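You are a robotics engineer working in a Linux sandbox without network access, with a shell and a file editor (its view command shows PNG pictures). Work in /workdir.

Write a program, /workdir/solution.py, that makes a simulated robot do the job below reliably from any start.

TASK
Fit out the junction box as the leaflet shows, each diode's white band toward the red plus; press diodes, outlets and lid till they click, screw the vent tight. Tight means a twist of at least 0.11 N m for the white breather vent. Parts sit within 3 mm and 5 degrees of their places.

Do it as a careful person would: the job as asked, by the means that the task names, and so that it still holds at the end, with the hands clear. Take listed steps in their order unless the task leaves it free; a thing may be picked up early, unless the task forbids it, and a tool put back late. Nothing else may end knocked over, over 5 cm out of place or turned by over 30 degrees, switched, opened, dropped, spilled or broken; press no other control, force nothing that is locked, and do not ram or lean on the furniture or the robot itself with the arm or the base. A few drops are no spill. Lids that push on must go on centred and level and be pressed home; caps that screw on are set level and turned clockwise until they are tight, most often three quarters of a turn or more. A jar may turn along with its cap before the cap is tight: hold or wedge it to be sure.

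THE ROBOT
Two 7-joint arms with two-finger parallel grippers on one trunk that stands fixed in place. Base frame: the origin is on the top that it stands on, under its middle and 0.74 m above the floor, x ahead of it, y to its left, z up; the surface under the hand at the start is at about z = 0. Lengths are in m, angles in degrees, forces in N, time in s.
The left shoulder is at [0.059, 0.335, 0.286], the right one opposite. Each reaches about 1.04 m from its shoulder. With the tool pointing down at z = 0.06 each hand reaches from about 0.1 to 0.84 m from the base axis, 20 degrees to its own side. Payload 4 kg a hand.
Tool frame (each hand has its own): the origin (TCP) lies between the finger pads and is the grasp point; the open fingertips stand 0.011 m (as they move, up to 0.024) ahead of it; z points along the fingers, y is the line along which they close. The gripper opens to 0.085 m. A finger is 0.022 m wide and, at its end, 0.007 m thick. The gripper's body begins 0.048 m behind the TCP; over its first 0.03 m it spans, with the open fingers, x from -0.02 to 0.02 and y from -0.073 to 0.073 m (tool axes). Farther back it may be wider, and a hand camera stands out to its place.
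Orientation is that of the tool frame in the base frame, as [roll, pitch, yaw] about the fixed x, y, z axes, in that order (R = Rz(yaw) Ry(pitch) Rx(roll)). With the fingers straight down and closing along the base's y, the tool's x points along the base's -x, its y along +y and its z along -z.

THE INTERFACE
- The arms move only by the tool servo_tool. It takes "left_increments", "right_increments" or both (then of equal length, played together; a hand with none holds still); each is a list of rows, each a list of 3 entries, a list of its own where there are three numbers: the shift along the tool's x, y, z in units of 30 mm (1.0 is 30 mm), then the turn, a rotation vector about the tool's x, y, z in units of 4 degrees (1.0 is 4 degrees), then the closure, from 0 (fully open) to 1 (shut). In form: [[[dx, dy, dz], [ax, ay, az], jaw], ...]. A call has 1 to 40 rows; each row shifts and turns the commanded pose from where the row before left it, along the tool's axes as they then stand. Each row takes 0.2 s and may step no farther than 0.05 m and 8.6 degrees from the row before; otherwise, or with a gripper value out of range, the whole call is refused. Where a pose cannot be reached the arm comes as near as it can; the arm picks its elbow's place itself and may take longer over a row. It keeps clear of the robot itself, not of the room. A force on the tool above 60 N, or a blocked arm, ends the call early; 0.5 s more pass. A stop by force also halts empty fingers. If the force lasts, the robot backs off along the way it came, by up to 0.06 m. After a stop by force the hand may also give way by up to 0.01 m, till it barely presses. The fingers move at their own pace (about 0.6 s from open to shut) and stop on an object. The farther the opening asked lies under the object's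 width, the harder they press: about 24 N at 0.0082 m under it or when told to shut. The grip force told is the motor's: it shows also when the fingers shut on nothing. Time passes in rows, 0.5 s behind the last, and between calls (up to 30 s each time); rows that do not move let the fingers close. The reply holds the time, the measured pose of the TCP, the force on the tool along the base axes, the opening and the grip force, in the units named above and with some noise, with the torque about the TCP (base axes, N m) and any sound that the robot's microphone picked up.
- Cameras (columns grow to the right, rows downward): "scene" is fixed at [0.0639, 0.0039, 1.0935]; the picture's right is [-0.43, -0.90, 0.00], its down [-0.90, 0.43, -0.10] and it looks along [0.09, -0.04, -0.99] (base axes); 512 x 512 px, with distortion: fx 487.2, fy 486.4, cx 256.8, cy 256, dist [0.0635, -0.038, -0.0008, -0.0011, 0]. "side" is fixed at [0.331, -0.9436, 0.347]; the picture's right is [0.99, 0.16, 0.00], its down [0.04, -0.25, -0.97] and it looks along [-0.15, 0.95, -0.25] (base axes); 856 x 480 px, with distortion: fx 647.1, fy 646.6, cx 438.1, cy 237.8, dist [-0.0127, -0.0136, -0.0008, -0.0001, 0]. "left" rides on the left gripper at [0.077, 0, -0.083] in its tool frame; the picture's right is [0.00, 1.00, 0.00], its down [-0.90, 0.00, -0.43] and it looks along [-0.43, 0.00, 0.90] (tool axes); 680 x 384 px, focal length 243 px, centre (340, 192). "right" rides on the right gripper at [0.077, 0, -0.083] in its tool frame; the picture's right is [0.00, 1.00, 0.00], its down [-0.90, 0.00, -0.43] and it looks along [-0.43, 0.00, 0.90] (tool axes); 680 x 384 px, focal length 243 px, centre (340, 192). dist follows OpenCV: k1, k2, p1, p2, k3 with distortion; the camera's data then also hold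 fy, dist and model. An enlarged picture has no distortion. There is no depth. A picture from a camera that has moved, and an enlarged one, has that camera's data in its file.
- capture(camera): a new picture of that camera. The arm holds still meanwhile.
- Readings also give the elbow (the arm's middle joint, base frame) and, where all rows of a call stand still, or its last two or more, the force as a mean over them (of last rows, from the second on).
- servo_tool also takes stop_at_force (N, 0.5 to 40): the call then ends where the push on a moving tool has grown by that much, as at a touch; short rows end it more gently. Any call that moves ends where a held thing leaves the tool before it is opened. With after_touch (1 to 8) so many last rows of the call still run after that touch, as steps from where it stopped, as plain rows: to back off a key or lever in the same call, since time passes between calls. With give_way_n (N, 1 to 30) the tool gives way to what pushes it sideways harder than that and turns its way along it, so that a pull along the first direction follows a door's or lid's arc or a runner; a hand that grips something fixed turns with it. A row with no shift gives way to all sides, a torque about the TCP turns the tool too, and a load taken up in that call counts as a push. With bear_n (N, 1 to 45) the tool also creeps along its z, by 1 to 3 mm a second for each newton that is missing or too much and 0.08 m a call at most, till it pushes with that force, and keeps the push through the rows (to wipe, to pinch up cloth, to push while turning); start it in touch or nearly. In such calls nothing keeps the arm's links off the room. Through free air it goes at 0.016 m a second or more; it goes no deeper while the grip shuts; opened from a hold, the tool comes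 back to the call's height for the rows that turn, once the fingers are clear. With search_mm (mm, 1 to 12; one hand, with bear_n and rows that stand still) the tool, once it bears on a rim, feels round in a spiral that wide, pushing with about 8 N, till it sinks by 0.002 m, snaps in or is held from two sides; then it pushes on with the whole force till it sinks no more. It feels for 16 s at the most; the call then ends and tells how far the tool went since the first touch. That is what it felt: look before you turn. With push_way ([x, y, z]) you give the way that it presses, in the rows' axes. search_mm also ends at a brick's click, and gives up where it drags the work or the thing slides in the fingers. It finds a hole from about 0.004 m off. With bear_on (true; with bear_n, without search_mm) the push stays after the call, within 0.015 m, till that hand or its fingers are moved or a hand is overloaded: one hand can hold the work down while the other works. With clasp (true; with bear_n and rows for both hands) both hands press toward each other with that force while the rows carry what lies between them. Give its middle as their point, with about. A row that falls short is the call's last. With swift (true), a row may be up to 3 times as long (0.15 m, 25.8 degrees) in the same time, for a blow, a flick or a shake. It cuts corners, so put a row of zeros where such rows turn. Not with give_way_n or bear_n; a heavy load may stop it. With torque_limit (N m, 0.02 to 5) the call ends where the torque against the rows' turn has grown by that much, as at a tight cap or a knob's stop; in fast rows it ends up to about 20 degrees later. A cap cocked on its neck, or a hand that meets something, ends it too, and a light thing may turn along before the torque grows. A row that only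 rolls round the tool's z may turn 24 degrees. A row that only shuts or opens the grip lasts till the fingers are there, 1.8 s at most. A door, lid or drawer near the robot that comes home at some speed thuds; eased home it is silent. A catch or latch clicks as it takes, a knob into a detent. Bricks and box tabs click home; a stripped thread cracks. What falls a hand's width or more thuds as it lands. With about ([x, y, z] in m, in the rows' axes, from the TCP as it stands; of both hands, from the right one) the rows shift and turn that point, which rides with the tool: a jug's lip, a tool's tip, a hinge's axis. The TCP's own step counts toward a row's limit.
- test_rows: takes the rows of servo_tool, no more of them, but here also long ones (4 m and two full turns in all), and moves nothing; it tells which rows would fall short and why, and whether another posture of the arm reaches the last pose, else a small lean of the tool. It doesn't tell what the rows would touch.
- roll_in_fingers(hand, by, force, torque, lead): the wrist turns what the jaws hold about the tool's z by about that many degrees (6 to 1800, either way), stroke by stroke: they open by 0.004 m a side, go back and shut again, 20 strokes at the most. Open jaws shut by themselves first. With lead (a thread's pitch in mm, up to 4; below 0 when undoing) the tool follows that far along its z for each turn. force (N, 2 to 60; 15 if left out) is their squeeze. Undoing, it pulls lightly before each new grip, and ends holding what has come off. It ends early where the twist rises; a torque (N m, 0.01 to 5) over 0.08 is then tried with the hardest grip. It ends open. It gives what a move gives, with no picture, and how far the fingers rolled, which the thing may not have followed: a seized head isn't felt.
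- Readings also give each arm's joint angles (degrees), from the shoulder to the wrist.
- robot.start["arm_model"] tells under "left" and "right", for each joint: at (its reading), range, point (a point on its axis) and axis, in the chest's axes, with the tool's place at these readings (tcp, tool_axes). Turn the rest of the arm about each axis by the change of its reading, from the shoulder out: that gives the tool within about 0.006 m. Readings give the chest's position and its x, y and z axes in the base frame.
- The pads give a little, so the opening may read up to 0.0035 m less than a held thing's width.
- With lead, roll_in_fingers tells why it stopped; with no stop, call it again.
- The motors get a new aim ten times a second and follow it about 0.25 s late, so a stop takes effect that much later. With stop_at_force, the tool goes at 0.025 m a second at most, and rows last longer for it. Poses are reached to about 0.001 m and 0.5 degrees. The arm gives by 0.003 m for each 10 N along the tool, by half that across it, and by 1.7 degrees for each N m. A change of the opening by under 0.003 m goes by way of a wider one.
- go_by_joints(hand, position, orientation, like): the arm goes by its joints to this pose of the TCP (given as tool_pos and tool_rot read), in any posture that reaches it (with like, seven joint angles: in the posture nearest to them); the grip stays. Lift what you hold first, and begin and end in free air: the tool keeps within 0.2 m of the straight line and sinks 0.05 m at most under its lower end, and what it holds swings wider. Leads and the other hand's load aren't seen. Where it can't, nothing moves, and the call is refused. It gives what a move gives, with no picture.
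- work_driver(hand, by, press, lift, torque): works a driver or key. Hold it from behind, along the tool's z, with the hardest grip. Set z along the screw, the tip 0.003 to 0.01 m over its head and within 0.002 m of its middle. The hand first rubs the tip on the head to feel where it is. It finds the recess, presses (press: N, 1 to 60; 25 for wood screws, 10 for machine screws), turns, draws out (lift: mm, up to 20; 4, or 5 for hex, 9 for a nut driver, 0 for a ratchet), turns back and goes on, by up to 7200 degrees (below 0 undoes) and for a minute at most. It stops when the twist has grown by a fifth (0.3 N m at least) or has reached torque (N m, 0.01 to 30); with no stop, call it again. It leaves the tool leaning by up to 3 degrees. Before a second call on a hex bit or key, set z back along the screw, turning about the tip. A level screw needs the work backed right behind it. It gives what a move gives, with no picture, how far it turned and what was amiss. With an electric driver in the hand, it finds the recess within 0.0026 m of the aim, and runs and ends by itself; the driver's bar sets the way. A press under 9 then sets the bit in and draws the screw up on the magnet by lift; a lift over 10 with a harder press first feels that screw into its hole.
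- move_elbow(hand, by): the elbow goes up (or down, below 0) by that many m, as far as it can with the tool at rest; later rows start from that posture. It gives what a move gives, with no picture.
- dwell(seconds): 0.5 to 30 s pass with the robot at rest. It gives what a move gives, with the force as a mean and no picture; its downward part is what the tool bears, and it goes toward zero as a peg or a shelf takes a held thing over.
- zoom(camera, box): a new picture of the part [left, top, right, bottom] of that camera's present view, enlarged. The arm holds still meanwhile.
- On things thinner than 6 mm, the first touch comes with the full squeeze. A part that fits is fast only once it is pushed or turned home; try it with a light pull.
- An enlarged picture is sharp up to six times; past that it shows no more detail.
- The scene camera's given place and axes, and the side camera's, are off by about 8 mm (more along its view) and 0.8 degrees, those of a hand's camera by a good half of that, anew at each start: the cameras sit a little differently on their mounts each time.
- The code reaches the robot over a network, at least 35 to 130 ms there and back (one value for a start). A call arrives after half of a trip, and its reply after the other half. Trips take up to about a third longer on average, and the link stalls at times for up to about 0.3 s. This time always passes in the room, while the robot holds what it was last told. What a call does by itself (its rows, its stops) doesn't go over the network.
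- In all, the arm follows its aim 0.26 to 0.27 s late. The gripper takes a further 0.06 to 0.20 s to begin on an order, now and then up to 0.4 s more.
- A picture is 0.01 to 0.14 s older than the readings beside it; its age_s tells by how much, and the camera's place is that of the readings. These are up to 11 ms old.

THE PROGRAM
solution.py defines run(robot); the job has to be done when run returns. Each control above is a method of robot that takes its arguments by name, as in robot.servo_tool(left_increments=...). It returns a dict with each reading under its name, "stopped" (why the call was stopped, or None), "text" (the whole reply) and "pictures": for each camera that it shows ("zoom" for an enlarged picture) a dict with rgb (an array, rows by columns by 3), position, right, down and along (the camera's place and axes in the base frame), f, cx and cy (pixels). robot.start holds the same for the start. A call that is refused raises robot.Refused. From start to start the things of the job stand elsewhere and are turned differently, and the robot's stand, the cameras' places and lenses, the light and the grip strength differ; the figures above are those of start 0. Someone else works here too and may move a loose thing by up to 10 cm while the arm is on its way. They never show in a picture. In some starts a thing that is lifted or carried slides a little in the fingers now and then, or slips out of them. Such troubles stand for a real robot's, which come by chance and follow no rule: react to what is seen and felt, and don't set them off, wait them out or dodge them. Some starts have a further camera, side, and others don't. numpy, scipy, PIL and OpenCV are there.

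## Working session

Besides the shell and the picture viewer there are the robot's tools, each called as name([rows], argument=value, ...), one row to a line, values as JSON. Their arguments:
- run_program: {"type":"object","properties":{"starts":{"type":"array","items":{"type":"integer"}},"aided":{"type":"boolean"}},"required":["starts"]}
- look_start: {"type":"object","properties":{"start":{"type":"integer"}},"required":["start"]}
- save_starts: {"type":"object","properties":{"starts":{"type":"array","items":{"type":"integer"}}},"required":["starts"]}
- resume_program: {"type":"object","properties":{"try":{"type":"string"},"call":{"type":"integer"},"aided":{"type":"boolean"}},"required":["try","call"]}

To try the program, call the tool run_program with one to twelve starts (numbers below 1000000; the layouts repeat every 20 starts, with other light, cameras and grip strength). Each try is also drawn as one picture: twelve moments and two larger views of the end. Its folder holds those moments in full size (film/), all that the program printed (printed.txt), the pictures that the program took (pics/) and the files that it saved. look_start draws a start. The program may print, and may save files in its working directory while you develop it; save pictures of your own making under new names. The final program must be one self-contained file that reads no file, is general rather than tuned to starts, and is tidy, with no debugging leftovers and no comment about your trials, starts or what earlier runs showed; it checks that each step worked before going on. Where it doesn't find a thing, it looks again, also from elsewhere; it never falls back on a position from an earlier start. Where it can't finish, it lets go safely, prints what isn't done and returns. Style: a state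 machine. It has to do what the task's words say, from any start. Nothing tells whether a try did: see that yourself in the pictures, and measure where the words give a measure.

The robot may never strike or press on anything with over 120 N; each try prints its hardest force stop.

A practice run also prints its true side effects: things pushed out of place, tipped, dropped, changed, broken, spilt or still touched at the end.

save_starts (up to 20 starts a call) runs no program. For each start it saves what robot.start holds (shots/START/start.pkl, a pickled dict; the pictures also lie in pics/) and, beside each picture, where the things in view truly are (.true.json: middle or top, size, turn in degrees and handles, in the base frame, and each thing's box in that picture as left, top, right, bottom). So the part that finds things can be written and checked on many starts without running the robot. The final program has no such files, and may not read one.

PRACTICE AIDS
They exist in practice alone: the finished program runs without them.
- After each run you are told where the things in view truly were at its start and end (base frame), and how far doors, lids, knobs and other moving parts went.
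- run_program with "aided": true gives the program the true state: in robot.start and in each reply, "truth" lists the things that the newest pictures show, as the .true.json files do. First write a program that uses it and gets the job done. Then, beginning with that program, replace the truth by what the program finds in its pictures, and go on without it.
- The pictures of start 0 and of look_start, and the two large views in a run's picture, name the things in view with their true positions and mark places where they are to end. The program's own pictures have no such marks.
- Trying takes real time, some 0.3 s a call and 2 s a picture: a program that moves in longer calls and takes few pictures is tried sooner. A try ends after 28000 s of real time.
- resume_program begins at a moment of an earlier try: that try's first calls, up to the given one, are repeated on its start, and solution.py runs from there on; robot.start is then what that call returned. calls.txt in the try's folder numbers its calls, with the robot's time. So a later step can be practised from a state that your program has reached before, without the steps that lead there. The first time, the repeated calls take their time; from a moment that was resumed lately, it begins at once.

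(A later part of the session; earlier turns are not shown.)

```bash
cd /workdir && cat src/70_job.py
```

```text
# ---------------------------------------------------------------- the job

IN_HAND = np.array([2, 0.3, 0.25, 0.7, 4, 1.5])
IN_NEST = np.array([1, 1, 0, 0, 0, 1])
IN_SEAT = np.array([0.5, 0.5, 0.2, 0.5, 0.5, 1])
TIGHT, THREAD = 0.16, 1.5    # the twist asked of the vent in N m, and its thread's pitch
ASTRAY = 5.0                 # a part this far beside its seat has missed the way in
BESIDE_VENT = 35 * Y         # where the lid is pressed once the vent may be on it
SETBACKS_A_STEP = 24
COMPASS = np.array([frame(turn=heading * Z)[:3, 0] for heading in range(0, 360, 30)])
SEARCH_GRID = np.array(list(itertools.product((300, 140, 460), (0, -160, 160, -320, 320, -480, 480), [0.0])))


def stretch(arm, place):
    """How far a place is from where the arm works best."""
    return abs(np.linalg.norm((place - arm.shoulder)[:2]) - 430)


class State(Enum):
    SURVEY = auto()
    CALIBRATE = auto()
    FIND = auto()
    PICK = auto()
    NUDGE = auto()
    SET_DOWN = auto()
    CARRY = auto()
    INSERT = auto()
    PRESS = auto()
    SCREW = auto()
    CHECK = auto()
    SECURE = auto()
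    RECOVER = auto()
    GIVE_UP = auto()
    FINISH = auto()
    DONE = auto()


AFTER_TROUBLE = {State.SECURE: State.SECURE, State.GIVE_UP: State.FINISH, State.FINISH: State.DONE}


class Job:
    """The state machine: each state is the method of its name, which returns the next state."""

    def __init__(self, robot):
        self.robot, self.ear = robot, Ear()
        self.arms = [Arm(robot, name, self.ear) for name in ("left", "right")]
        self.trunk = Shape(MAST + [rod("white", arm.shoulder[:2], 110, (0, 360)) for arm in self.arms], 100)
        self.steps = list(STEPS)
        self.fitted = []             # each fitted part's kind and seat
        self.setbacks = 0
        self.scene_mount = np.eye(4)
        self.first_scene = self.scene = self.bench = self.housing = None
        self.sighted = []            # where the scene's camera, uncorrected, has the housing, if it has it
        self.visited = []            # places looked at since the scene's picture was taken
        self.laid = []               # where parts were last set down
        self.last_seen = None        # where the part in work was seen or left
        self.maybe_in_box = False    # whether it may have fallen into the box
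        self.failed = []             # tool poses at which a pick came to nothing
        self.drags = []              # shifts by which it was to be dragged
        self.part = self.clutter = self.grip = self.seat = None
        self.held = None             # the part in the tool's frame

    def run(self):
        state = State.SURVEY
        while state is not State.DONE:
            try:
                state = getattr(self, state.name.lower())()
            except (Setback, self.robot.Refused, *FAILED_FIT) as trouble:
                print(f"{state.name.lower()}: {trouble}")
                self.setbacks += 1
                state = AFTER_TROUBLE.get(state, State.RECOVER)
            if self.setbacks >= SETBACKS_A_STEP and state in (State.RECOVER, State.FIND, State.SECURE):
                state = State.GIVE_UP
        undone = [kind.name for kind, _ in self.steps] + ["a part whose catch has let go"] * self.ear.popped
        print("Not done: " + ", ".join(undone) if undone else "All parts are fitted.")

    # ------------------------------------------------------------ what is known

    @property
    def kind(self):
        return self.steps[0][0]

    @property
    def box_middle(self):
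        return apply(self.housing, 20 * Z)

    def assembly(self):
        """The housing and the fitted parts with their poses, once the housing's is known well."""
        if self.bench is None:
            return []
        return [(HOUSING.shape, self.housing)] + [(kind.shape, self.housing @ seat) for kind, seat in self.fitted]

    def room(self, tool, opening, clutter=None):
        """How much room the hand has at that pose."""
        points = apply(tool, hand_points(opening))
        low = points[points[:, 2] < max(70, points[:, 2].min() + 1)]
        rooms = [self.trunk.distance(points), 4 * low[:, 2]]
        if self.bench:
            rooms += [self.bench.room(points), distance_to(self.assembly(), low)]
        if clutter:
            rooms += [np.maximum(clutter.at(low), (low[:, 2] - 20) / 4)]
        return min(room.min() for room in rooms)

    def off_seat(self):
        """The held part's pose as seen from its seat."""
        return inverse(self.housing @ self.seat) @ self.arm.pose @ self.held

    def centred(self, tolerance):
        """Whether the held part is that nearly straight over its seat."""
        return np.hypot(*self.off_seat()[:2, 3]) < tolerance

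    def has_entered(self):
        """Whether the held part has found the way into its seat."""
        return self.ear.clicked or (self.centred(ASTRAY) and self.off_seat()[2, 3] < self.kind.inside)

    def lies_flat(self):
        """Whether the part lies squarely on the bench."""
        return self.upward()[0] > 0.99 and apply(self.part, self.kind.shape.corners)[:, 2].min() < 1.5

    def stays_in_seat(self):
        """Whether the part lies in the way into its seat, and is not to be taken out again."""
        seat = self.housing @ frame(self.steps[0][1])
        seat = raised(seat, np.clip(self.part[2, 3] - seat[2, 3], 0, min(self.kind.inside, 5)))
        return ((self.ear.clicked or self.kind is VENT or len(self.failed) < 2)
                and any(alike(seat, pose, 1.5, 9) for pose in self.kind.twins(self.part)))

    def upward(self):
        """How nearly one of the part's steady sides is up, that side, and the twin pose for which it is."""
        return max(((pose[2, :3] @ up, up, pose) for pose in self.kind.twins(self.part) for up in self.kind.ups),
                   key=lambda option: round(option[0], 6))

    def holding(self):
        """Whether the fingers, told to shut on a part, still have something between them."""
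        if self.held is not None:
            self.arm.open_to(0)
        return self.held is not None and self.arm.opening > 2

    def fingers_fit(self):
        """Whether the fingers stand as far apart as the grip has them."""
        return -4 < self.arm.opening - self.grip.width < 1.6

    def failures(self, arm, tool):
        """How often that arm has failed at poses much like this one."""
        poses = [pose for other, pose in self.failed if other is arm]
        return sum(alike(pose, tool, 60, 8) + 0.5 * alike(pose, tool, 60, 70) for pose in poses)

    # ------------------------------------------------------------ moving

    def travel(self, goal, height=CRUISE):
        def room(tool):
            return self.bench.room(apply(tool, hand_points(WIDEST))).min() if self.bench else np.inf

        self.arm.travel(goal, height, room)

    def bring(self, pose):
        """Takes the held part to a pose, passing over the box."""
        top = max(apply(place, shape.corners)[:, 2].max() for shape, place in self.assembly())
        self.travel(pose @ inverse(self.held), top + 10 + apply(self.held, self.kind.shape.corners)[:, 2].max())

    def park(self):
        if not alike(self.arm.pose, self.arm.berth, 20, 180):
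            self.travel(self.arm.berth, ALOFT)
            self.arm.raise_elbow()

    def use(self, arm):
        if arm is not self.arm:
            self.park()
            self.arm = arm

    def approach(self):
        """Brings the open fingers astride the part, looking at it on the way."""
        arm, grip = self.arm, self.grip
        arm.closure = 1 - grip.opening / WIDEST
        self.travel(backed_off(self.part @ grip.pose, 55))
        for distance in (20, 0):
            self.follow()
            if not arm.feel(backed_off(self.part @ grip.pose, distance), 5):
                if not alike(arm.pose, self.part @ grip.pose, 2, 5):
                    raise Setback(f"the fingers meet something beside the {self.kind.name}")
                arm.rise(0.5)
        self.follow()

    def lift(self):
        """Lifts the gripped part a little; tells whether it came freely, with nothing fixed between the fingers."""
        arm, shift = self.arm, self.way_out()
        if np.linalg.norm(arm.read("moment")) > 0.35 or np.linalg.norm(arm.read("ft_force")[:2]) > 9:
            return False
        if shift.any() and self.lies_flat():
            arm.feel(frame(shift + 1.5 * Z) @ arm.pose, 3)
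        return arm.glide(raised(arm.pose, 12), 5, stop_at_force=12)

    def push_down(self, home, forces):
        """Pushes with the shut fingers toward that pose, harder till a click; tells how far they stay over it."""
        arm = self.arm
        arm.feel(raised(home, arm.pose[2, 3] - home[2, 3]), 5)
        arm.feel(raised(home, -3), 2)
        for force in forces:
            arm.bear(force, 10)
            if self.ear.clicked:
                break
        proud = arm.pose[2, 3] - home[2, 3]
        arm.rise(15)
        return proud

    def let_go(self, opening=None):
        self.arm.open_to(opening or max(self.grip.width, self.arm.opening) + 8)
        self.last_seen = apply(self.arm.pose @ self.held, self.kind.middle)
        self.held = None
        self.arm.rise(25)

    # ------------------------------------------------------------ looking

    def viewpoints(self, arm, place, radius, height):
        """Two poses at that height that show all within radius of the place from different sides, or None."""
        options = []
        for side, heading in itertools.product(COMPASS, range(0, 360, 30)):
            pose = hand_pose((0, 0, height), heading)
            pose[:2, 3] = (place + 0.65 * height * side - apply(pose, arm.lens.eye))[:2]
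            joints = arm.posture(pose)
            in_view = arm.lens.contains(arm.lens.project(apply(inverse(pose), place + radius * COMPASS))).all()
            if in_view and joints is not None and not self.failures(arm, pose) and self.room(pose, WIDEST) > 25:
                hidden = hidden_by(self.assembly(), apply(pose, arm.lens.eye), place + 8 * COMPASS).mean()
                options.append((pose, side, arm.sign * joints[6], 600 * hidden + 5 * max(0.0, 110 - pose[0, 3])))
        pairs = []
        for first, second in itertools.permutations(options, 2):
            poses, sides, spins, costs = zip(first, second)
            if dot(*sides) < 0.8:
                turning = abs(spins[0] - arm.spin) + abs(spins[1] - spins[0])
                pairs.append((turning + 200 * dot(*sides) + sum(costs), poses))
        return min(pairs, key=lambda pair: pair[0])[1] if pairs else None

    def visit(self, place, radius):
        """Takes the handiest arm to each of two viewpoints of the place, yielding at each."""
        def effort(arm):
            return stretch(arm, place) + 100 * (arm is not self.arm)

        for rise, arm in itertools.product((0, 35, 70), sorted(self.arms, key=effort)):
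            poses = self.viewpoints(arm, place, radius, max(CRUISE, 2.1 * radius) + rise)
            if poses:
                self.use(arm)
                arm.closure = 0.0
                for pose in poses:
                    self.failed.append((arm, pose))
                    self.travel(pose)
                    self.failed.pop()
                    yield
                return

    def views(self, place, radius):
        """Pictures of all within radius of the place, from two sides."""
        return [self.arm.look(place, radius + 27, self.assembly()) for _ in self.visit(place, radius)]

    def scan(self, kind, place, anyhow=False):
        """Places where the thing may be, from a wide look around this one; those in the box first."""
        pictures = self.views(place, 105)
        if not pictures:
            return []
        sightings = locate(pictures, kind, kind.ups, place, 95)
        if anyhow:
            sightings += rummage(pictures, kind, place, 90, self.assembly())
        places = places_of(kind, sightings, 0.18 if anyhow else 0.25)[:4]
        if anyhow:
            places.sort(key=lambda found: any(np.abs(apply(inverse(self.housing), found)[:2]) > (55, 70)))
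        return places

    def is_new(self, place):
        """Whether no hand has looked there since the scene's picture was taken."""
        return all(np.linalg.norm(place - other) > 15 for other in self.visited)

    def leads(self):
        """Yields places where the part may be, looking ever harder."""
        kind = self.kind
        if self.maybe_in_box:
            yield from self.scan(kind, self.box_middle, anyhow=True)
        if self.last_seen is not None:
            yield self.last_seen
        if self.scene:
            yield from filter(self.is_new, comb(self.scene, kind, [Z]))
        self.park()
        self.scene, self.visited = overview(self.robot, self.scene_mount), []
        self.bench = Bench(self.scene, self.housing)
        yield from filter(self.is_new, comb(self.scene, kind, kind.ups))
        yield from filter(self.is_new, arrivals(self.first_scene, self.scene, self.housing, self.assembly())[:3])
        yield from self.scan(kind, self.box_middle, anyhow=True)
        for place in filter(self.bench.includes, SEARCH_GRID):
            yield from self.scan(kind, place, anyhow=self.setbacks >= SETBACKS_A_STEP // 2)
        yield from apply(self.housing, list(itertools.product((-28, 28), (-45, 0, 45), [20])))

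    def inspect(self, place, again=True):
        """Looks closely at a place; tells whether the part in work lies there."""
        kind = self.kind
        pictures = self.views(place, kind.radius + 18)
        if not pictures:
            return False
        merit, pose = next(iter(locate(pictures, kind, kind.ups, place, 30)), (0, None))
        if merit < 0.6:
            merit, pose = ranked([(merit - 0.1, pose), *rummage(pictures, kind, place, 30, self.assembly())])[0]
        if merit < 0.33:
            return False
        middle = apply(pose, kind.middle)
        if again and merit < 0.7 and np.linalg.norm((middle - place)[:2]) > 20:
            return self.inspect(middle, again=False)
        self.part, self.last_seen, self.clutter = pose, middle, None
        if apply(pose, kind.shape.corners)[:, 2].min() < 4:
            self.clutter = clutter_around(pictures, middle, self.assembly() + [(kind.shape, pose)])
        return True

    def glimpse(self, pose, slack, axes=None):
        """The part's pose from a close look at where it should be; None if it is not there."""
        picture = self.arm.look(apply(pose, self.kind.middle), self.kind.radius + 10, self.assembly())
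        pose = fit([picture], self.kind.shape, pose, slack, 2.5, axes)
        return pose if agreement(picture, self.kind.shape, pose) > 0.55 else None

    def follow(self):
        """Measures the lying part anew from where the hand is, unless the box is in the way."""
        eye = apply(self.arm.pose, self.arm.lens.eye)
        edges = apply(self.part, self.kind.shape.outline(apply(inverse(self.part), eye))[0])
< truncated lines 319-399 >
...  return [frame(top + share * shift, share * turn * Z) @ frame(-top) for share in (0, 0.2, 0.5, 1)]

        def drawback(shift):
            caught = np.mean([distance_to(self.assembly(), apply(stage, edges)) < -1 for stage in stages(shift)])
            beside = apply(stages(shift)[-1], around)
            rooms = [distance_to(self.assembly(), beside), self.trunk.distance(beside) / 4]
            room = np.min(rooms + [self.clutter.at(beside)] if self.clutter else rooms, axis=0).clip(max=8).mean()
            repeats = sum(shift @ other > 300 for other in self.drags)
            return 1000 * caught - 5 * room + 8 * repeats + np.linalg.norm(top + shift - self.box_middle) / 5

        self.drags.append(min(22 * COMPASS @ self.housing[:3, :3].T, key=drawback))
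        return top, stages(self.drags[-1])

    def choose_touch(self, top, stages):
        """The arm, and the pose of its shut fingers on the part's top, that have room through these stages."""
        options = []
        for heading, offset in itertools.product(range(0, 360, 30), square(0, 2, 3).reshape(-1, 3)):
            tool = hand_pose(top + offset + fingertip(0) * Z, heading_of(self.housing) + heading)
            room = min(self.room(stage @ tool, 0) for stage in stages)
            for arm in self.arms if room > 0.8 else []:
                awkward = max(self.awkwardness(arm, stage @ tool) for stage in (stages[0], stages[-1]))
                options.append((squeeze(room) + offset @ offset + awkward, arm, tool))
        cost, arm, tool = min(options, key=lambda option: option[0], default=(np.inf, None, None))
        if cost == np.inf:
            self.setbacks += SETBACKS_A_STEP // 4
            raise Setback(f"the fingers cannot get at the {self.kind.name}")
        return arm, tool

    def choose_push(self, spot):
        """The arm, and the pose of its shut fingers on that spot, that it takes least to get to."""
        tools = [hand_pose(spot + fingertip(0) * Z, heading_of(self.housing) + heading) for heading in (0, 180)]
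        return min(itertools.product(self.arms, tools), key=lambda option: self.awkwardness(*option))

    def suits(self, arm, tool, opening):
        """Whether the arm can work at that pose over bare bench."""
        return (arm.posture(tool) is not None and arm.posture(raised(tool, 70)) is not None
                and not self.failures(arm, tool) and self.room(tool, opening, self.bench.gaps) > 3.5)

    def choose_spot(self, up):
        """A pose on bare bench where the held part can be left with that axis up, and be taken again."""
        arm, kind = self.arm, self.kind
        places = np.array(list(itertools.product(range(160, 460, 15), range(-330, 331, 15), [0])), float)
        costs = [np.linalg.norm(place - arm.pose[:3, 3]) / 10 + stretch(arm, place) / 5 for place in places]
        costs -= np.minimum(self.bench.gaps.at(places), kind.radius + 40)
        costs += sum(1000 * (np.linalg.norm(places - other, axis=1) < 2 * kind.radius + 30) for other in self.laid)
        steady = max(kind.ups, key=lambda axis: axis @ up)
        next_grips = [grip for grip in grips(kind, steady, [0], [0]) if grip.cost == 0]
        for place in places[np.argsort(costs)]:
            options = []
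            for heading in range(0, 360, 15):
                spot, settled = (frame(place, heading * Z) @ kind.resting(axis) for axis in (up, steady))
                tool = spot @ inverse(self.held)
                if (self.bench.gaps.at(apply(spot, kind.shape.corners)).min() > 6
                        and self.suits(arm, tool, self.grip.opening)
                        and any(self.suits(taker, settled @ grip.pose, grip.opening)
                                for taker in self.arms for grip in next_grips)):
                    joints = arm.posture(tool)
                    options.append((abs(arm.sign * joints[6] - arm.spin) + abs(joints[4]), heading, spot))
            if options:
                return min(options)[2]
        raise Setback("there is no room to set the part down")

    def way_out(self):
        """The least level shift after which the part can be lifted without catching on the box."""
        column = np.vstack([apply(raised(self.part, lift), self.kind.shape.points[::3]) for lift in range(2, 40, 6)])

        def cost(shift):
            return np.linalg.norm(shift) + squeeze(distance_to(self.assembly(), column + shift).min())

        shifts = [-length * self.housing[:3, 0] for length in range(0, 30, 3)]
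        return min(shifts, key=cost)

    # ------------------------------------------------------------ the states

    def survey(self):
        """Takes both arms out of the scene camera's view, and finds roughly where the housing is."""
        for arm in self.arms:
            self.use(arm)
        self.park()
        self.scene_mount[:] = np.eye(4)
        self.first_scene = self.scene = overview(self.robot, self.scene_mount)
        self.sighted = [place - HOUSING.middle for place in comb(self.scene, HOUSING, [Z])[:1]]
        scanned = (place for cell in SEARCH_GRID for place in self.scan(HOUSING, cell))
        place = next(itertools.chain(self.sighted, scanned), None)
        if place is None:
            self.setbacks += SETBACKS_A_STEP // 2
            raise Setback("the housing is not to be seen")
        self.housing = frame(place * (1, 1, 0))
        return State.CALIBRATE

    def calibrate(self):
        """Finds how each camera sits on its mount, from several views of the empty housing."""
        rough = self.housing[:3, 3]
        for arm in self.arms:
            self.use(arm)
            pictures, poses = [], []
            for spin, aside, height in ((-80, 0, 110), (-80, 90, 210), (80, -90, 210), (80, 0, 110)):
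                self.travel(hand_pose(rough + height * Z, arm.bearing(rough) + 180 + spin) @ frame((-30, aside, 0)))
                picture = arm.look(rough + 20 * Z, 110)
                for _, pose in locate([picture], HOUSING, [Z], rough, 45)[:1]:
                    pictures.append(picture)
                    poses.append(fit_at_any_depth(picture, HOUSING.shape, levelled(pose)))
            if len(pictures) < 3:
                raise Setback("the hand's camera does not find the housing")
            self.housing = fit_mount(pictures, HOUSING.shape, poses)
            if min(agreement(picture, HOUSING.shape, self.housing) for picture in pictures) < 0.55:
                raise Setback("the views of the housing disagree")
        for place in self.sighted:
            self.scene_mount[:] = inverse(self.scene.given) @ frame(self.housing[:3, 3] - place) @ self.scene.given
        self.bench = Bench(self.scene, self.housing)
        return State.FIND

    def find(self):
        """Follows the leads till the hand's camera has the next part."""
        for place in self.leads():
            if self.bench.includes(place):
                found = self.inspect(place)
                self.visited.append(place)
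                if found:
                    self.maybe_in_box = False
                    return State.PICK
        self.setbacks += SETBACKS_A_STEP // 2
        raise Setback(f"no {self.kind.name} is to be seen")

    def pick(self):
        """Grips the part, and lifts it unless it lies in its seat already."""
        choice = self.choose_grip() if len(self.failed) < 4 + 2 * len(self.drags) else None
        if choice is None:
            return State.NUDGE
        arm, self.grip, self.seat = choice
        grip, stays = self.grip, self.stays_in_seat()
        self.failed.append((arm, self.part @ grip.pose))
        self.use(arm)
        self.approach()
        arm.open_to(0)
        self.held = inverse(arm.pose) @ self.part
        self.held[1, 3] -= (self.held @ grip.pose @ PADS)[1, 3]
        if not (self.fingers_fit() and (stays or self.lift())):
            self.let_go(grip.opening)
            raise Setback(f"the {self.kind.name} does not come up in the fingers as it should")
        if stays:
            return State.INSERT
        self.sight_in_hand(4, 12)
        self.setbacks -= len(self.drags)
        self.failed, self.drags, self.ear.clicked = [], [], False
        return State.CARRY if grip.next_up is None else State.SET_DOWN

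    def nudge(self):
        """Drags a part that cannot be gripped toward more room, by a light push on its top."""
        top, stages = self.choose_drag()
        arm, tool = self.choose_touch(top, stages)
        self.setbacks += 1
        self.use(arm)
        arm.closure = 1.0
        self.travel(raised(tool, 30))
        if arm.feel(raised(tool, 4), 5) and not arm.feel(raised(tool, -8), 1):
            arm.bear(4, 6)
            arm.glide(stages[-1] @ arm.pose, 2, stop_at_force=8)
            self.last_seen = apply(stages[-2], self.last_seen)
        arm.rise(45)
        return State.FIND

    def set_down(self):
        """Stands the part on bare bench, turned as the grip allows, to take it anew."""
        arm = self.arm
        spot = self.choose_spot(Z if self.grip.next_up is None else self.grip.next_up)
        self.setbacks += 1
        self.failed.append((arm, spot @ inverse(self.held)))
        self.bring(raised(spot, 30))
        self.failed.pop()
        seen = self.glimpse(arm.pose @ self.held, IN_HAND, arm.pose @ PADS)
        if seen is not None:
            self.held = inverse(arm.pose) @ seen
        if arm.feel(raised(spot @ inverse(self.held), 4), 5):
            arm.feel(raised(spot @ inverse(self.held), -4), 1)
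        self.let_go()
        self.laid = self.laid[-1:] + [self.last_seen]
        return State.FIND

    def carry(self):
        """Brings the part just over its seat, measuring both with the same camera."""
        arm, kind = self.arm, self.kind
        self.bring(raised(self.housing @ self.seat, max(kind.entry + 10, RIM + 10 - self.seat[2, 3])))
        self.sight_in_hand(1.2, 5)
        picture = arm.look(self.box_middle, 85, self.assembly()[1:] + [(kind.shape, arm.pose @ self.held)])
        self.housing = fit([picture], HOUSING.shape, self.housing, IN_NEST, 1.5)
        for tolerance in (0.4, 0.5, 0.6, 0.7):
            arm.feel(raised(self.housing @ self.seat @ inverse(self.held), kind.entry + 2.5), 5)
            if self.centred(tolerance):
                break
        return State.INSERT

    def insert(self):
        """Lowers the part till it touches, and feels for the way in if it does not sink."""
        arm, kind = self.arm, self.kind
        arm.feel(raised(arm.pose, kind.halt - self.off_seat()[2, 3] - 2), 1.5)
        arm.bear(6, 6)
        for force in (10, 12, 14):
            if self.has_entered() or not self.centred(ASTRAY):
                break
            arm.bear(force, 5, search_mm=3)
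            arm.bear(force - 2, 8)
        if not self.has_entered():
            self.maybe_in_box = True
            raise Setback(f"the {kind.name} does not go in")
        if kind is VENT:
            return State.SCREW
        self.let_go()
        return State.PRESS if kind.clicks and not self.ear.clicked else State.CHECK

    def press(self):
        """Presses on the part's top with the shut fingers till it clicks."""
        arm, kind = self.arm, self.kind
        home = hand_pose(apply(self.housing @ self.seat, (kind.top + fingertip(0)) * Z), heading_of(arm.pose @ DOWN))
        arm.open_to(0)
        if arm.opening > 3:
            arm.open_to(60)
            raise Setback(f"the {kind.name} stands out of its seat")
        proud = self.push_down(home, (22, 32, 42))
        arm.open_to(60)
        if proud > 0.5 and not self.ear.clicked:
            raise Setback(f"the {kind.name} does not click")
        self.ear.clicked = True
        return State.CHECK

    def screw(self):
        """Turns the vent clockwise till its twist has risen."""
        arm = self.arm
        for _ in range(3):
            arm.reading = arm.call("roll_in_fingers", hand=arm.name, by=900, force=15, torque=TIGHT, lead=THREAD)
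            if arm.reading["stopped"] or self.ear.popped:
                break
        reason = arm.reading["stopped"] or "the twist does not rise"
        self.let_go()
        if self.ear.popped:
            return State.SECURE
        if "rose to the torque" not in reason:
            raise Setback(f"the vent is not tight: {reason}")
        return State.CHECK

    def check(self):
        """Looks whether the part sits in its seat, if need be from several sides."""
        seat = self.housing @ self.seat
        views = itertools.chain([None], self.visit(apply(seat, self.kind.middle), self.kind.radius))
        if not any(self.sits_at(seat) for _ in views):
            raise Setback(f"the {self.kind.name} does not sit in its seat")
        self.fitted.append((self.steps.pop(0)[0], self.seat))
        self.setbacks, self.last_seen, self.ear.clicked, self.failed, self.drags = 0, None, False, [], []
        return State.FIND if self.steps and not self.ear.popped else State.SECURE

    def secure(self):
        """After a pop, and at the end, presses once more on each part with a catch that can be reached."""
        lids = [(kind, seat @ frame(BESIDE_VENT)) for kind, seat in self.fitted if kind is LID]
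        self.setbacks += SETBACKS_A_STEP // 6
        for kind, seat in lids or [(kind, seat) for kind, seat in self.fitted if kind.clicks]:
            arm, home = self.choose_push(apply(self.housing @ seat, kind.top * Z))
            self.use(arm)
            arm.closure = 1.0
            self.travel(raised(home, 25))
            if self.push_down(home, [26]) > 2:
                raise Setback(f"the {kind.name} stands out of its seat")
            if self.ear.clicked:
                print(f"secure: the {kind.name} had come loose, and has clicked again")
            self.ear.clicked = False
        self.ear.popped = False
        return State.FIND if self.steps else State.FINISH

    def recover(self):
        """Backs off, and sets down what is still held; a part that is gone is sought anew."""
        arm = self.arm
        if self.bench is None:
            return State.SURVEY
        if self.holding():
            arm.rise(20)
            return State.SET_DOWN
        if self.held is not None:
            self.maybe_in_box = np.linalg.norm(arm.pose[:3, 3] - self.box_middle) < 250
            self.held = self.scene = self.last_seen = None
        arm.rise(max(0.0, CRUISE - arm.pose[2, 3]))
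        return State.FIND

    def give_up(self):
        """Leaves what is held on bare bench."""
        if self.holding():
            self.set_down()
        return State.FINISH

    def finish(self):
        """Lowers what may still be held till it touches, and takes the hand away."""
        if self.holding():
            self.arm.feel(raised(self.arm.pose, -self.arm.pose[2, 3]), 5)
            self.let_go()
        self.arm.rise(max(0.0, CRUISE - self.arm.pose[2, 3]))
        self.park()
        return State.DONE


def run(robot):
    Job(robot).run()
```

View /workdir/runs/035_start90/film.png

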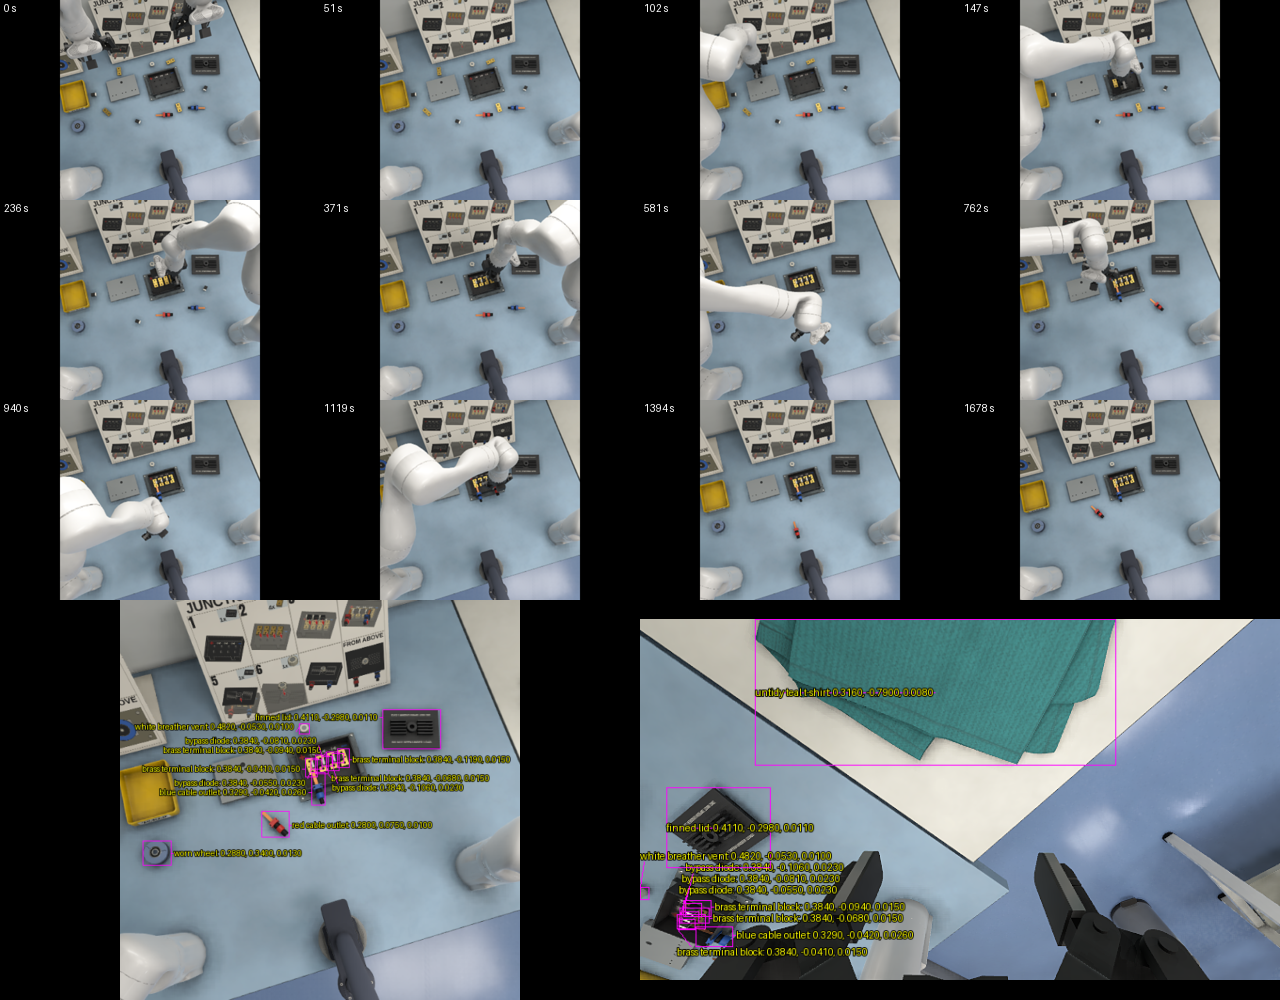

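```bash
cd /workdir && sed -n 315,402p src/70_job.py; cat src/30_vision.py
```

```text
    def follow(self):
        """Measures the lying part anew from where the hand is, unless the box is in the way."""
        eye = apply(self.arm.pose, self.arm.lens.eye)
        edges = apply(self.part, self.kind.shape.outline(apply(inverse(self.part), eye))[0])
        if hidden_by(self.assembly(), eye, edges).mean() < 0.35:
            self.part = self.sight(self.part, ON_BENCH)

    def sight(self, pose, slack, axes=None):
        pose = self.glimpse(pose, slack, axes)
        if pose is None:
            raise Setback(f"the {self.kind.name} is not where it should be")
        return pose

    def sits_at(self, seat):
        pose = self.glimpse(seat, IN_SEAT)
        return pose is not None and alike(pose, seat, 2, 4)

    def sight_in_hand(self, shift, turn):
        """Measures the part in the fingers anew, and that it has moved there by no more than this."""
        if not self.fingers_fit():
            raise Setback(f"the fingers do not hold the {self.kind.name}")
        tool, before = self.arm.pose, self.held
        self.held = inverse(tool) @ self.sight(tool @ before, IN_HAND, tool @ PADS)
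        slip = self.held @ inverse(before)
        if not (alike(PADS, slip @ PADS, shift, turn) and alike(before, self.held, shift + 0.8, turn)):
            raise Setback(f"the {self.kind.name} has slid in the fingers")

    # ------------------------------------------------------------ choosing

    def seat_for(self, arm, grip):
        """Of the seat's twin poses the one that suits the arm and the grip, or None."""
        options = []
        for seat in self.kind.twins(frame(self.steps[0][1])):
            tool = raised(self.housing @ seat @ grip.pose, self.kind.halt)
            joints = arm.posture(tool)
            if joints is not None and abs(joints[6]) < 164 and arm.posture(raised(tool, 45)) is not None:
                options.append((-abs(joints[6]), seat, tool))
        return next((seat for _, seat, tool in ranked(options) if self.room(tool, grip.width + 6) > 0.5), None)

    def tightness(self, grip):
        """What the lack of room for a grip costs; too much where the fingers would meet the box, open or closing."""
        tool = self.part @ grip.pose
        closing = self.room(tool, grip.width - 1)
        if closing < 0.4 or self.room(tool, grip.opening) < 0.4:
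            return np.inf
        return squeeze(min(closing, self.room(tool, grip.opening, self.clutter)))

    def awkwardness(self, arm, tool):
        """What it costs to take a part with that arm and pose."""
        joints = arm.posture(tool)
        if joints is None or arm.posture(backed_off(tool, 70)) is None:
            return np.inf
        change = abs(arm.sign * joints[6] - arm.spin) / 100 if arm is self.arm else 15
        return change + 20 * self.failures(arm, tool) + stretch(arm, tool[:3, 3]) / 10

    def choose_grip(self):
        """The best arm and grip for the part as it lies and the seat that goes with them, or None."""
        _, up, self.part = self.upward()
        ways, stays, assembly = grips(self.kind, up), self.stays_in_seat(), self.assembly()
        if not self.lies_flat():
            ways = [grip for grip in ways if (grip.next_up is None) == stays]
        best, lowest = None, 400
        for grip in itertools.takewhile(lambda way: way.cost < lowest, ways):
            tool = self.part @ grip.pose
            if distance_to(assembly[:1], apply(tool, tip_corners(grip.opening))).min() < 0.4:
                continue
            for arm in self.arms:
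                cost = grip.cost + scantness(self.kind, grip)
                cost += self.awkwardness(arm, tool) if cost < lowest else 0
                cost += self.tightness(grip) if cost < lowest else 0
                seat = self.seat_for(arm, grip) if cost < lowest and grip.next_up is None else None
                if cost < lowest and (seat is not None or grip.next_up is not None):
                    best, lowest = (arm, grip, seat), cost
        return best

    def choose_drag(self):
        """The part's top, and the stages of a level motion that squares it to the box and gains it most room."""
        edges = apply(self.part, self.kind.shape.points)
        top = edges[edges[:, 2] > edges[:, 2].max() - 2].mean(axis=0)
        around = np.vstack([edges[::5] + 12 * side for side in COMPASS])
        axis = min((inverse(self.housing) @ self.part)[:3, :3].T, key=lambda column: abs(column[2]))
        turn = 45 - (np.degrees(np.arctan2(axis[1], axis[0])) + 45) % 90

        def stages(shift):
            return [frame(top + share * shift, share * turn * Z) @ frame(-top) for share in (0, 0.2, 0.5, 1)]

        def drawback(shift):
            caught = np.mean([distance_to(self.assembly(), apply(stage, edges)) < -1 for stage in stages(shift)])
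# ---------------------------------------------------------------- pictures

FAILED_FIT = (ValueError, cv2.error)     # what a picture without anything usable in it may raise


class Picture:
    """An undistorted picture and its camera.

    mount corrects the camera's given pose; screens are shapes, with their poses, that are in the way."""

    def __init__(self, data, mount, screens=()):
        self.rgb = np.asarray(data["rgb"], np.float32)
        self.given = frame(1000 * np.asarray(data["position"]))
        self.given[:3, :3] = Rotation.from_matrix(
            np.column_stack([data["right"], data["down"], data["along"]])).as_matrix()
        self.focal = data["f"]
        self.centre = np.array([data["cx"], data["cy"]]) - 0.5
        self.tones = cv2.GaussianBlur(np.sqrt(self.rgb + 10), (0, 0), 0.8)
        self.mount, self.screens = mount, list(screens)

    @property
    def camera(self):
        return self.given @ self.mount

    @property
    def eye(self):
        return self.camera[:3, 3]

    def project(self, points):
        local = apply(inverse(self.camera), points)
        return local[..., :2] / np.maximum(local[..., 2:], 1) * self.focal + self.centre

    def ray(self, pixels):
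        """Directions in the camera's own axes."""
        flat = (np.asarray(pixels) - self.centre) / self.focal
        return np.concatenate([flat, np.ones_like(flat[..., :1])], axis=-1)

    def contains(self, pixels, border=0):
        size = np.array(self.rgb.shape[1::-1]) - 1
        return np.all((pixels >= border) & (pixels <= size - border), axis=-1)

    def shows(self, points):
        return self.contains(self.project(points), 4) & ~hidden_by(self.screens, self.eye, points)


def sample(image, pixels):
    return cv2.remap(image, pixels.astype(np.float32), None, cv2.INTER_LINEAR,
                     borderMode=cv2.BORDER_REPLICATE)


def match_edges(picture, shape, pose, reach):
    """Pairs the shape's visible edge points with picture edges up to reach away.

    Gives the points, for each the normal of the plane through the eye and the edge that
    was found (camera axes), and a weight that is zero where there is no edge."""
    points, tangents, weights = shape.outline(apply(inverse(pose), picture.eye))
    world = apply(pose, points)
    keep = picture.shows(world)
    points, tangents, weights, world = points[keep], tangents[keep], weights[keep], world[keep]
    if not len(points):
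        return points, points, weights
    pixels = picture.project(world)
    along = unit(picture.project(apply(pose, points + 0.1 * tangents)) - pixels)
    across = along[:, ::-1] * (1, -1)
    span = max(2.0, reach * picture.focal / np.linalg.norm(world - picture.eye, axis=1).mean())
    steps = np.arange(-round(2 * span) - 3, round(2 * span) + 4) / 2
    line = pixels[:, None] + steps[:, None] * across[:, None]
    profile = sum(sample(picture.tones, line + k * along[:, None]) for k in (-1.5, 0, 1.5)) / 3
    slope = np.linalg.norm(profile[:, 4:] - profile[:, :-4], axis=-1)
    before, middle, after, steps = slope[:, :-2], slope[:, 1:-1], slope[:, 2:], steps[3:-3]
    merit = np.sqrt(middle) * (middle >= before) * (middle > after) * np.exp(-(steps / span) ** 2)
    best = np.arange(len(points)), merit.argmax(axis=1)
    before, middle, after = before[best], middle[best], after[best]
    fine = np.clip((after - before) / np.maximum(2 * middle - before - after, 1e-6) / 4, -0.5, 0.5)
    found = pixels + (steps[best[1]] + fine)[:, None] * across
    planes = unit(np.cross(picture.ray(found), picture.ray(found + along)))
    return points, planes, weights * np.clip((middle - 0.25) / 0.8, 0, 1) * (merit[best] > 0)


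def misfit(camera, pose, match):
    """How far each matched edge point lies beside its line of sight."""
    return dot(apply(inverse(camera) @ pose, match[0]), match[1])


def strain(camera, pose, match, tolerance):
    """Misfits for least squares; those well beyond the tolerance count for little."""
    off = misfit(camera, pose, match)
    return off / 0.1 * np.sqrt(12 * match[2] / (len(off) + 20) / (1 + (off / tolerance) ** 2))


def confirmed(picture, shape, pose):
    """For each of the shape's visible edge points, with what weight the picture confirms it."""
    match = match_edges(picture, shape, pose, 1.0)
    pixel = np.linalg.norm(pose[:3, 3] - picture.eye) / picture.focal
    return match[2] * (np.abs(misfit(picture.camera, pose, match)) < 0.35 + 0.5 * pixel)


def agreement(picture, shape, pose):
    """The share of the shape's visible edges that the picture confirms."""
    points, _, weights = shape.outline(apply(inverse(pose), picture.eye))
    return confirmed(picture, shape, pose).sum() / (weights[picture.shows(apply(pose, points))].sum() + 5)


def fit(pictures, shape, pose, slack, reach=3.0, axes=None):
    """The pose that lays the shape's edges on those in the pictures.

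    slack is how far it may be off: three shifts and three turns, in the axes given or level ones."""
    axes = frame(pose[:3, 3]) if axes is None else axes
    local = inverse(axes) @ pose

    def moved(step):
        return axes @ frame(*np.split(step * slack, 2)) @ local

    def residuals(step, matches, tolerance):
        return np.concatenate([step] + [strain(p.camera, moved(step), m, tolerance) for p, m in zip(pictures, matches)])

    step = np.zeros(6)
    for span in np.geomspace(reach, 0.6, 5):
        matches = [match_edges(picture, shape, moved(step), span) for picture in pictures]
        step = least_squares(residuals, step, args=(matches, span / 2), max_nfev=8).x
    return moved(step)


def fit_mount(pictures, shape, poses):
    """Corrects the pictures' common mount till they all see a level shape in one place; gives its pose.

    poses are where each picture by itself has the shape."""
    middle = np.mean([pose[:3, 3] for pose in poses], axis=0) * (1, 1, 0)
    first = frame(middle, (0, 0, heading_of(poses[0])))

    def unpack(step):
        return frame(step[:3], step[3:6]), first @ frame((*step[6:8], 0), (0, 0, step[8]))

    def residuals(step, matches, tolerance):
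        mount, pose = unpack(step)
        return np.concatenate([step[:3] / 5, step[3:6] / 0.5]
                              + [strain(p.given @ mount, pose, m, tolerance) for p, m in zip(pictures, matches)])

    step = np.zeros(9)
    for tolerance in (30, 0.5, 0.3, 0.25):
        matches = [match_edges(picture, shape, pose, 0.8) for picture, pose in zip(pictures, poses)]
        step = least_squares(residuals, step, args=(matches, tolerance), max_nfev=15).x
        pictures[0].mount[:], pose = unpack(step)
        poses = [pose] * len(pictures)
    return pose
```

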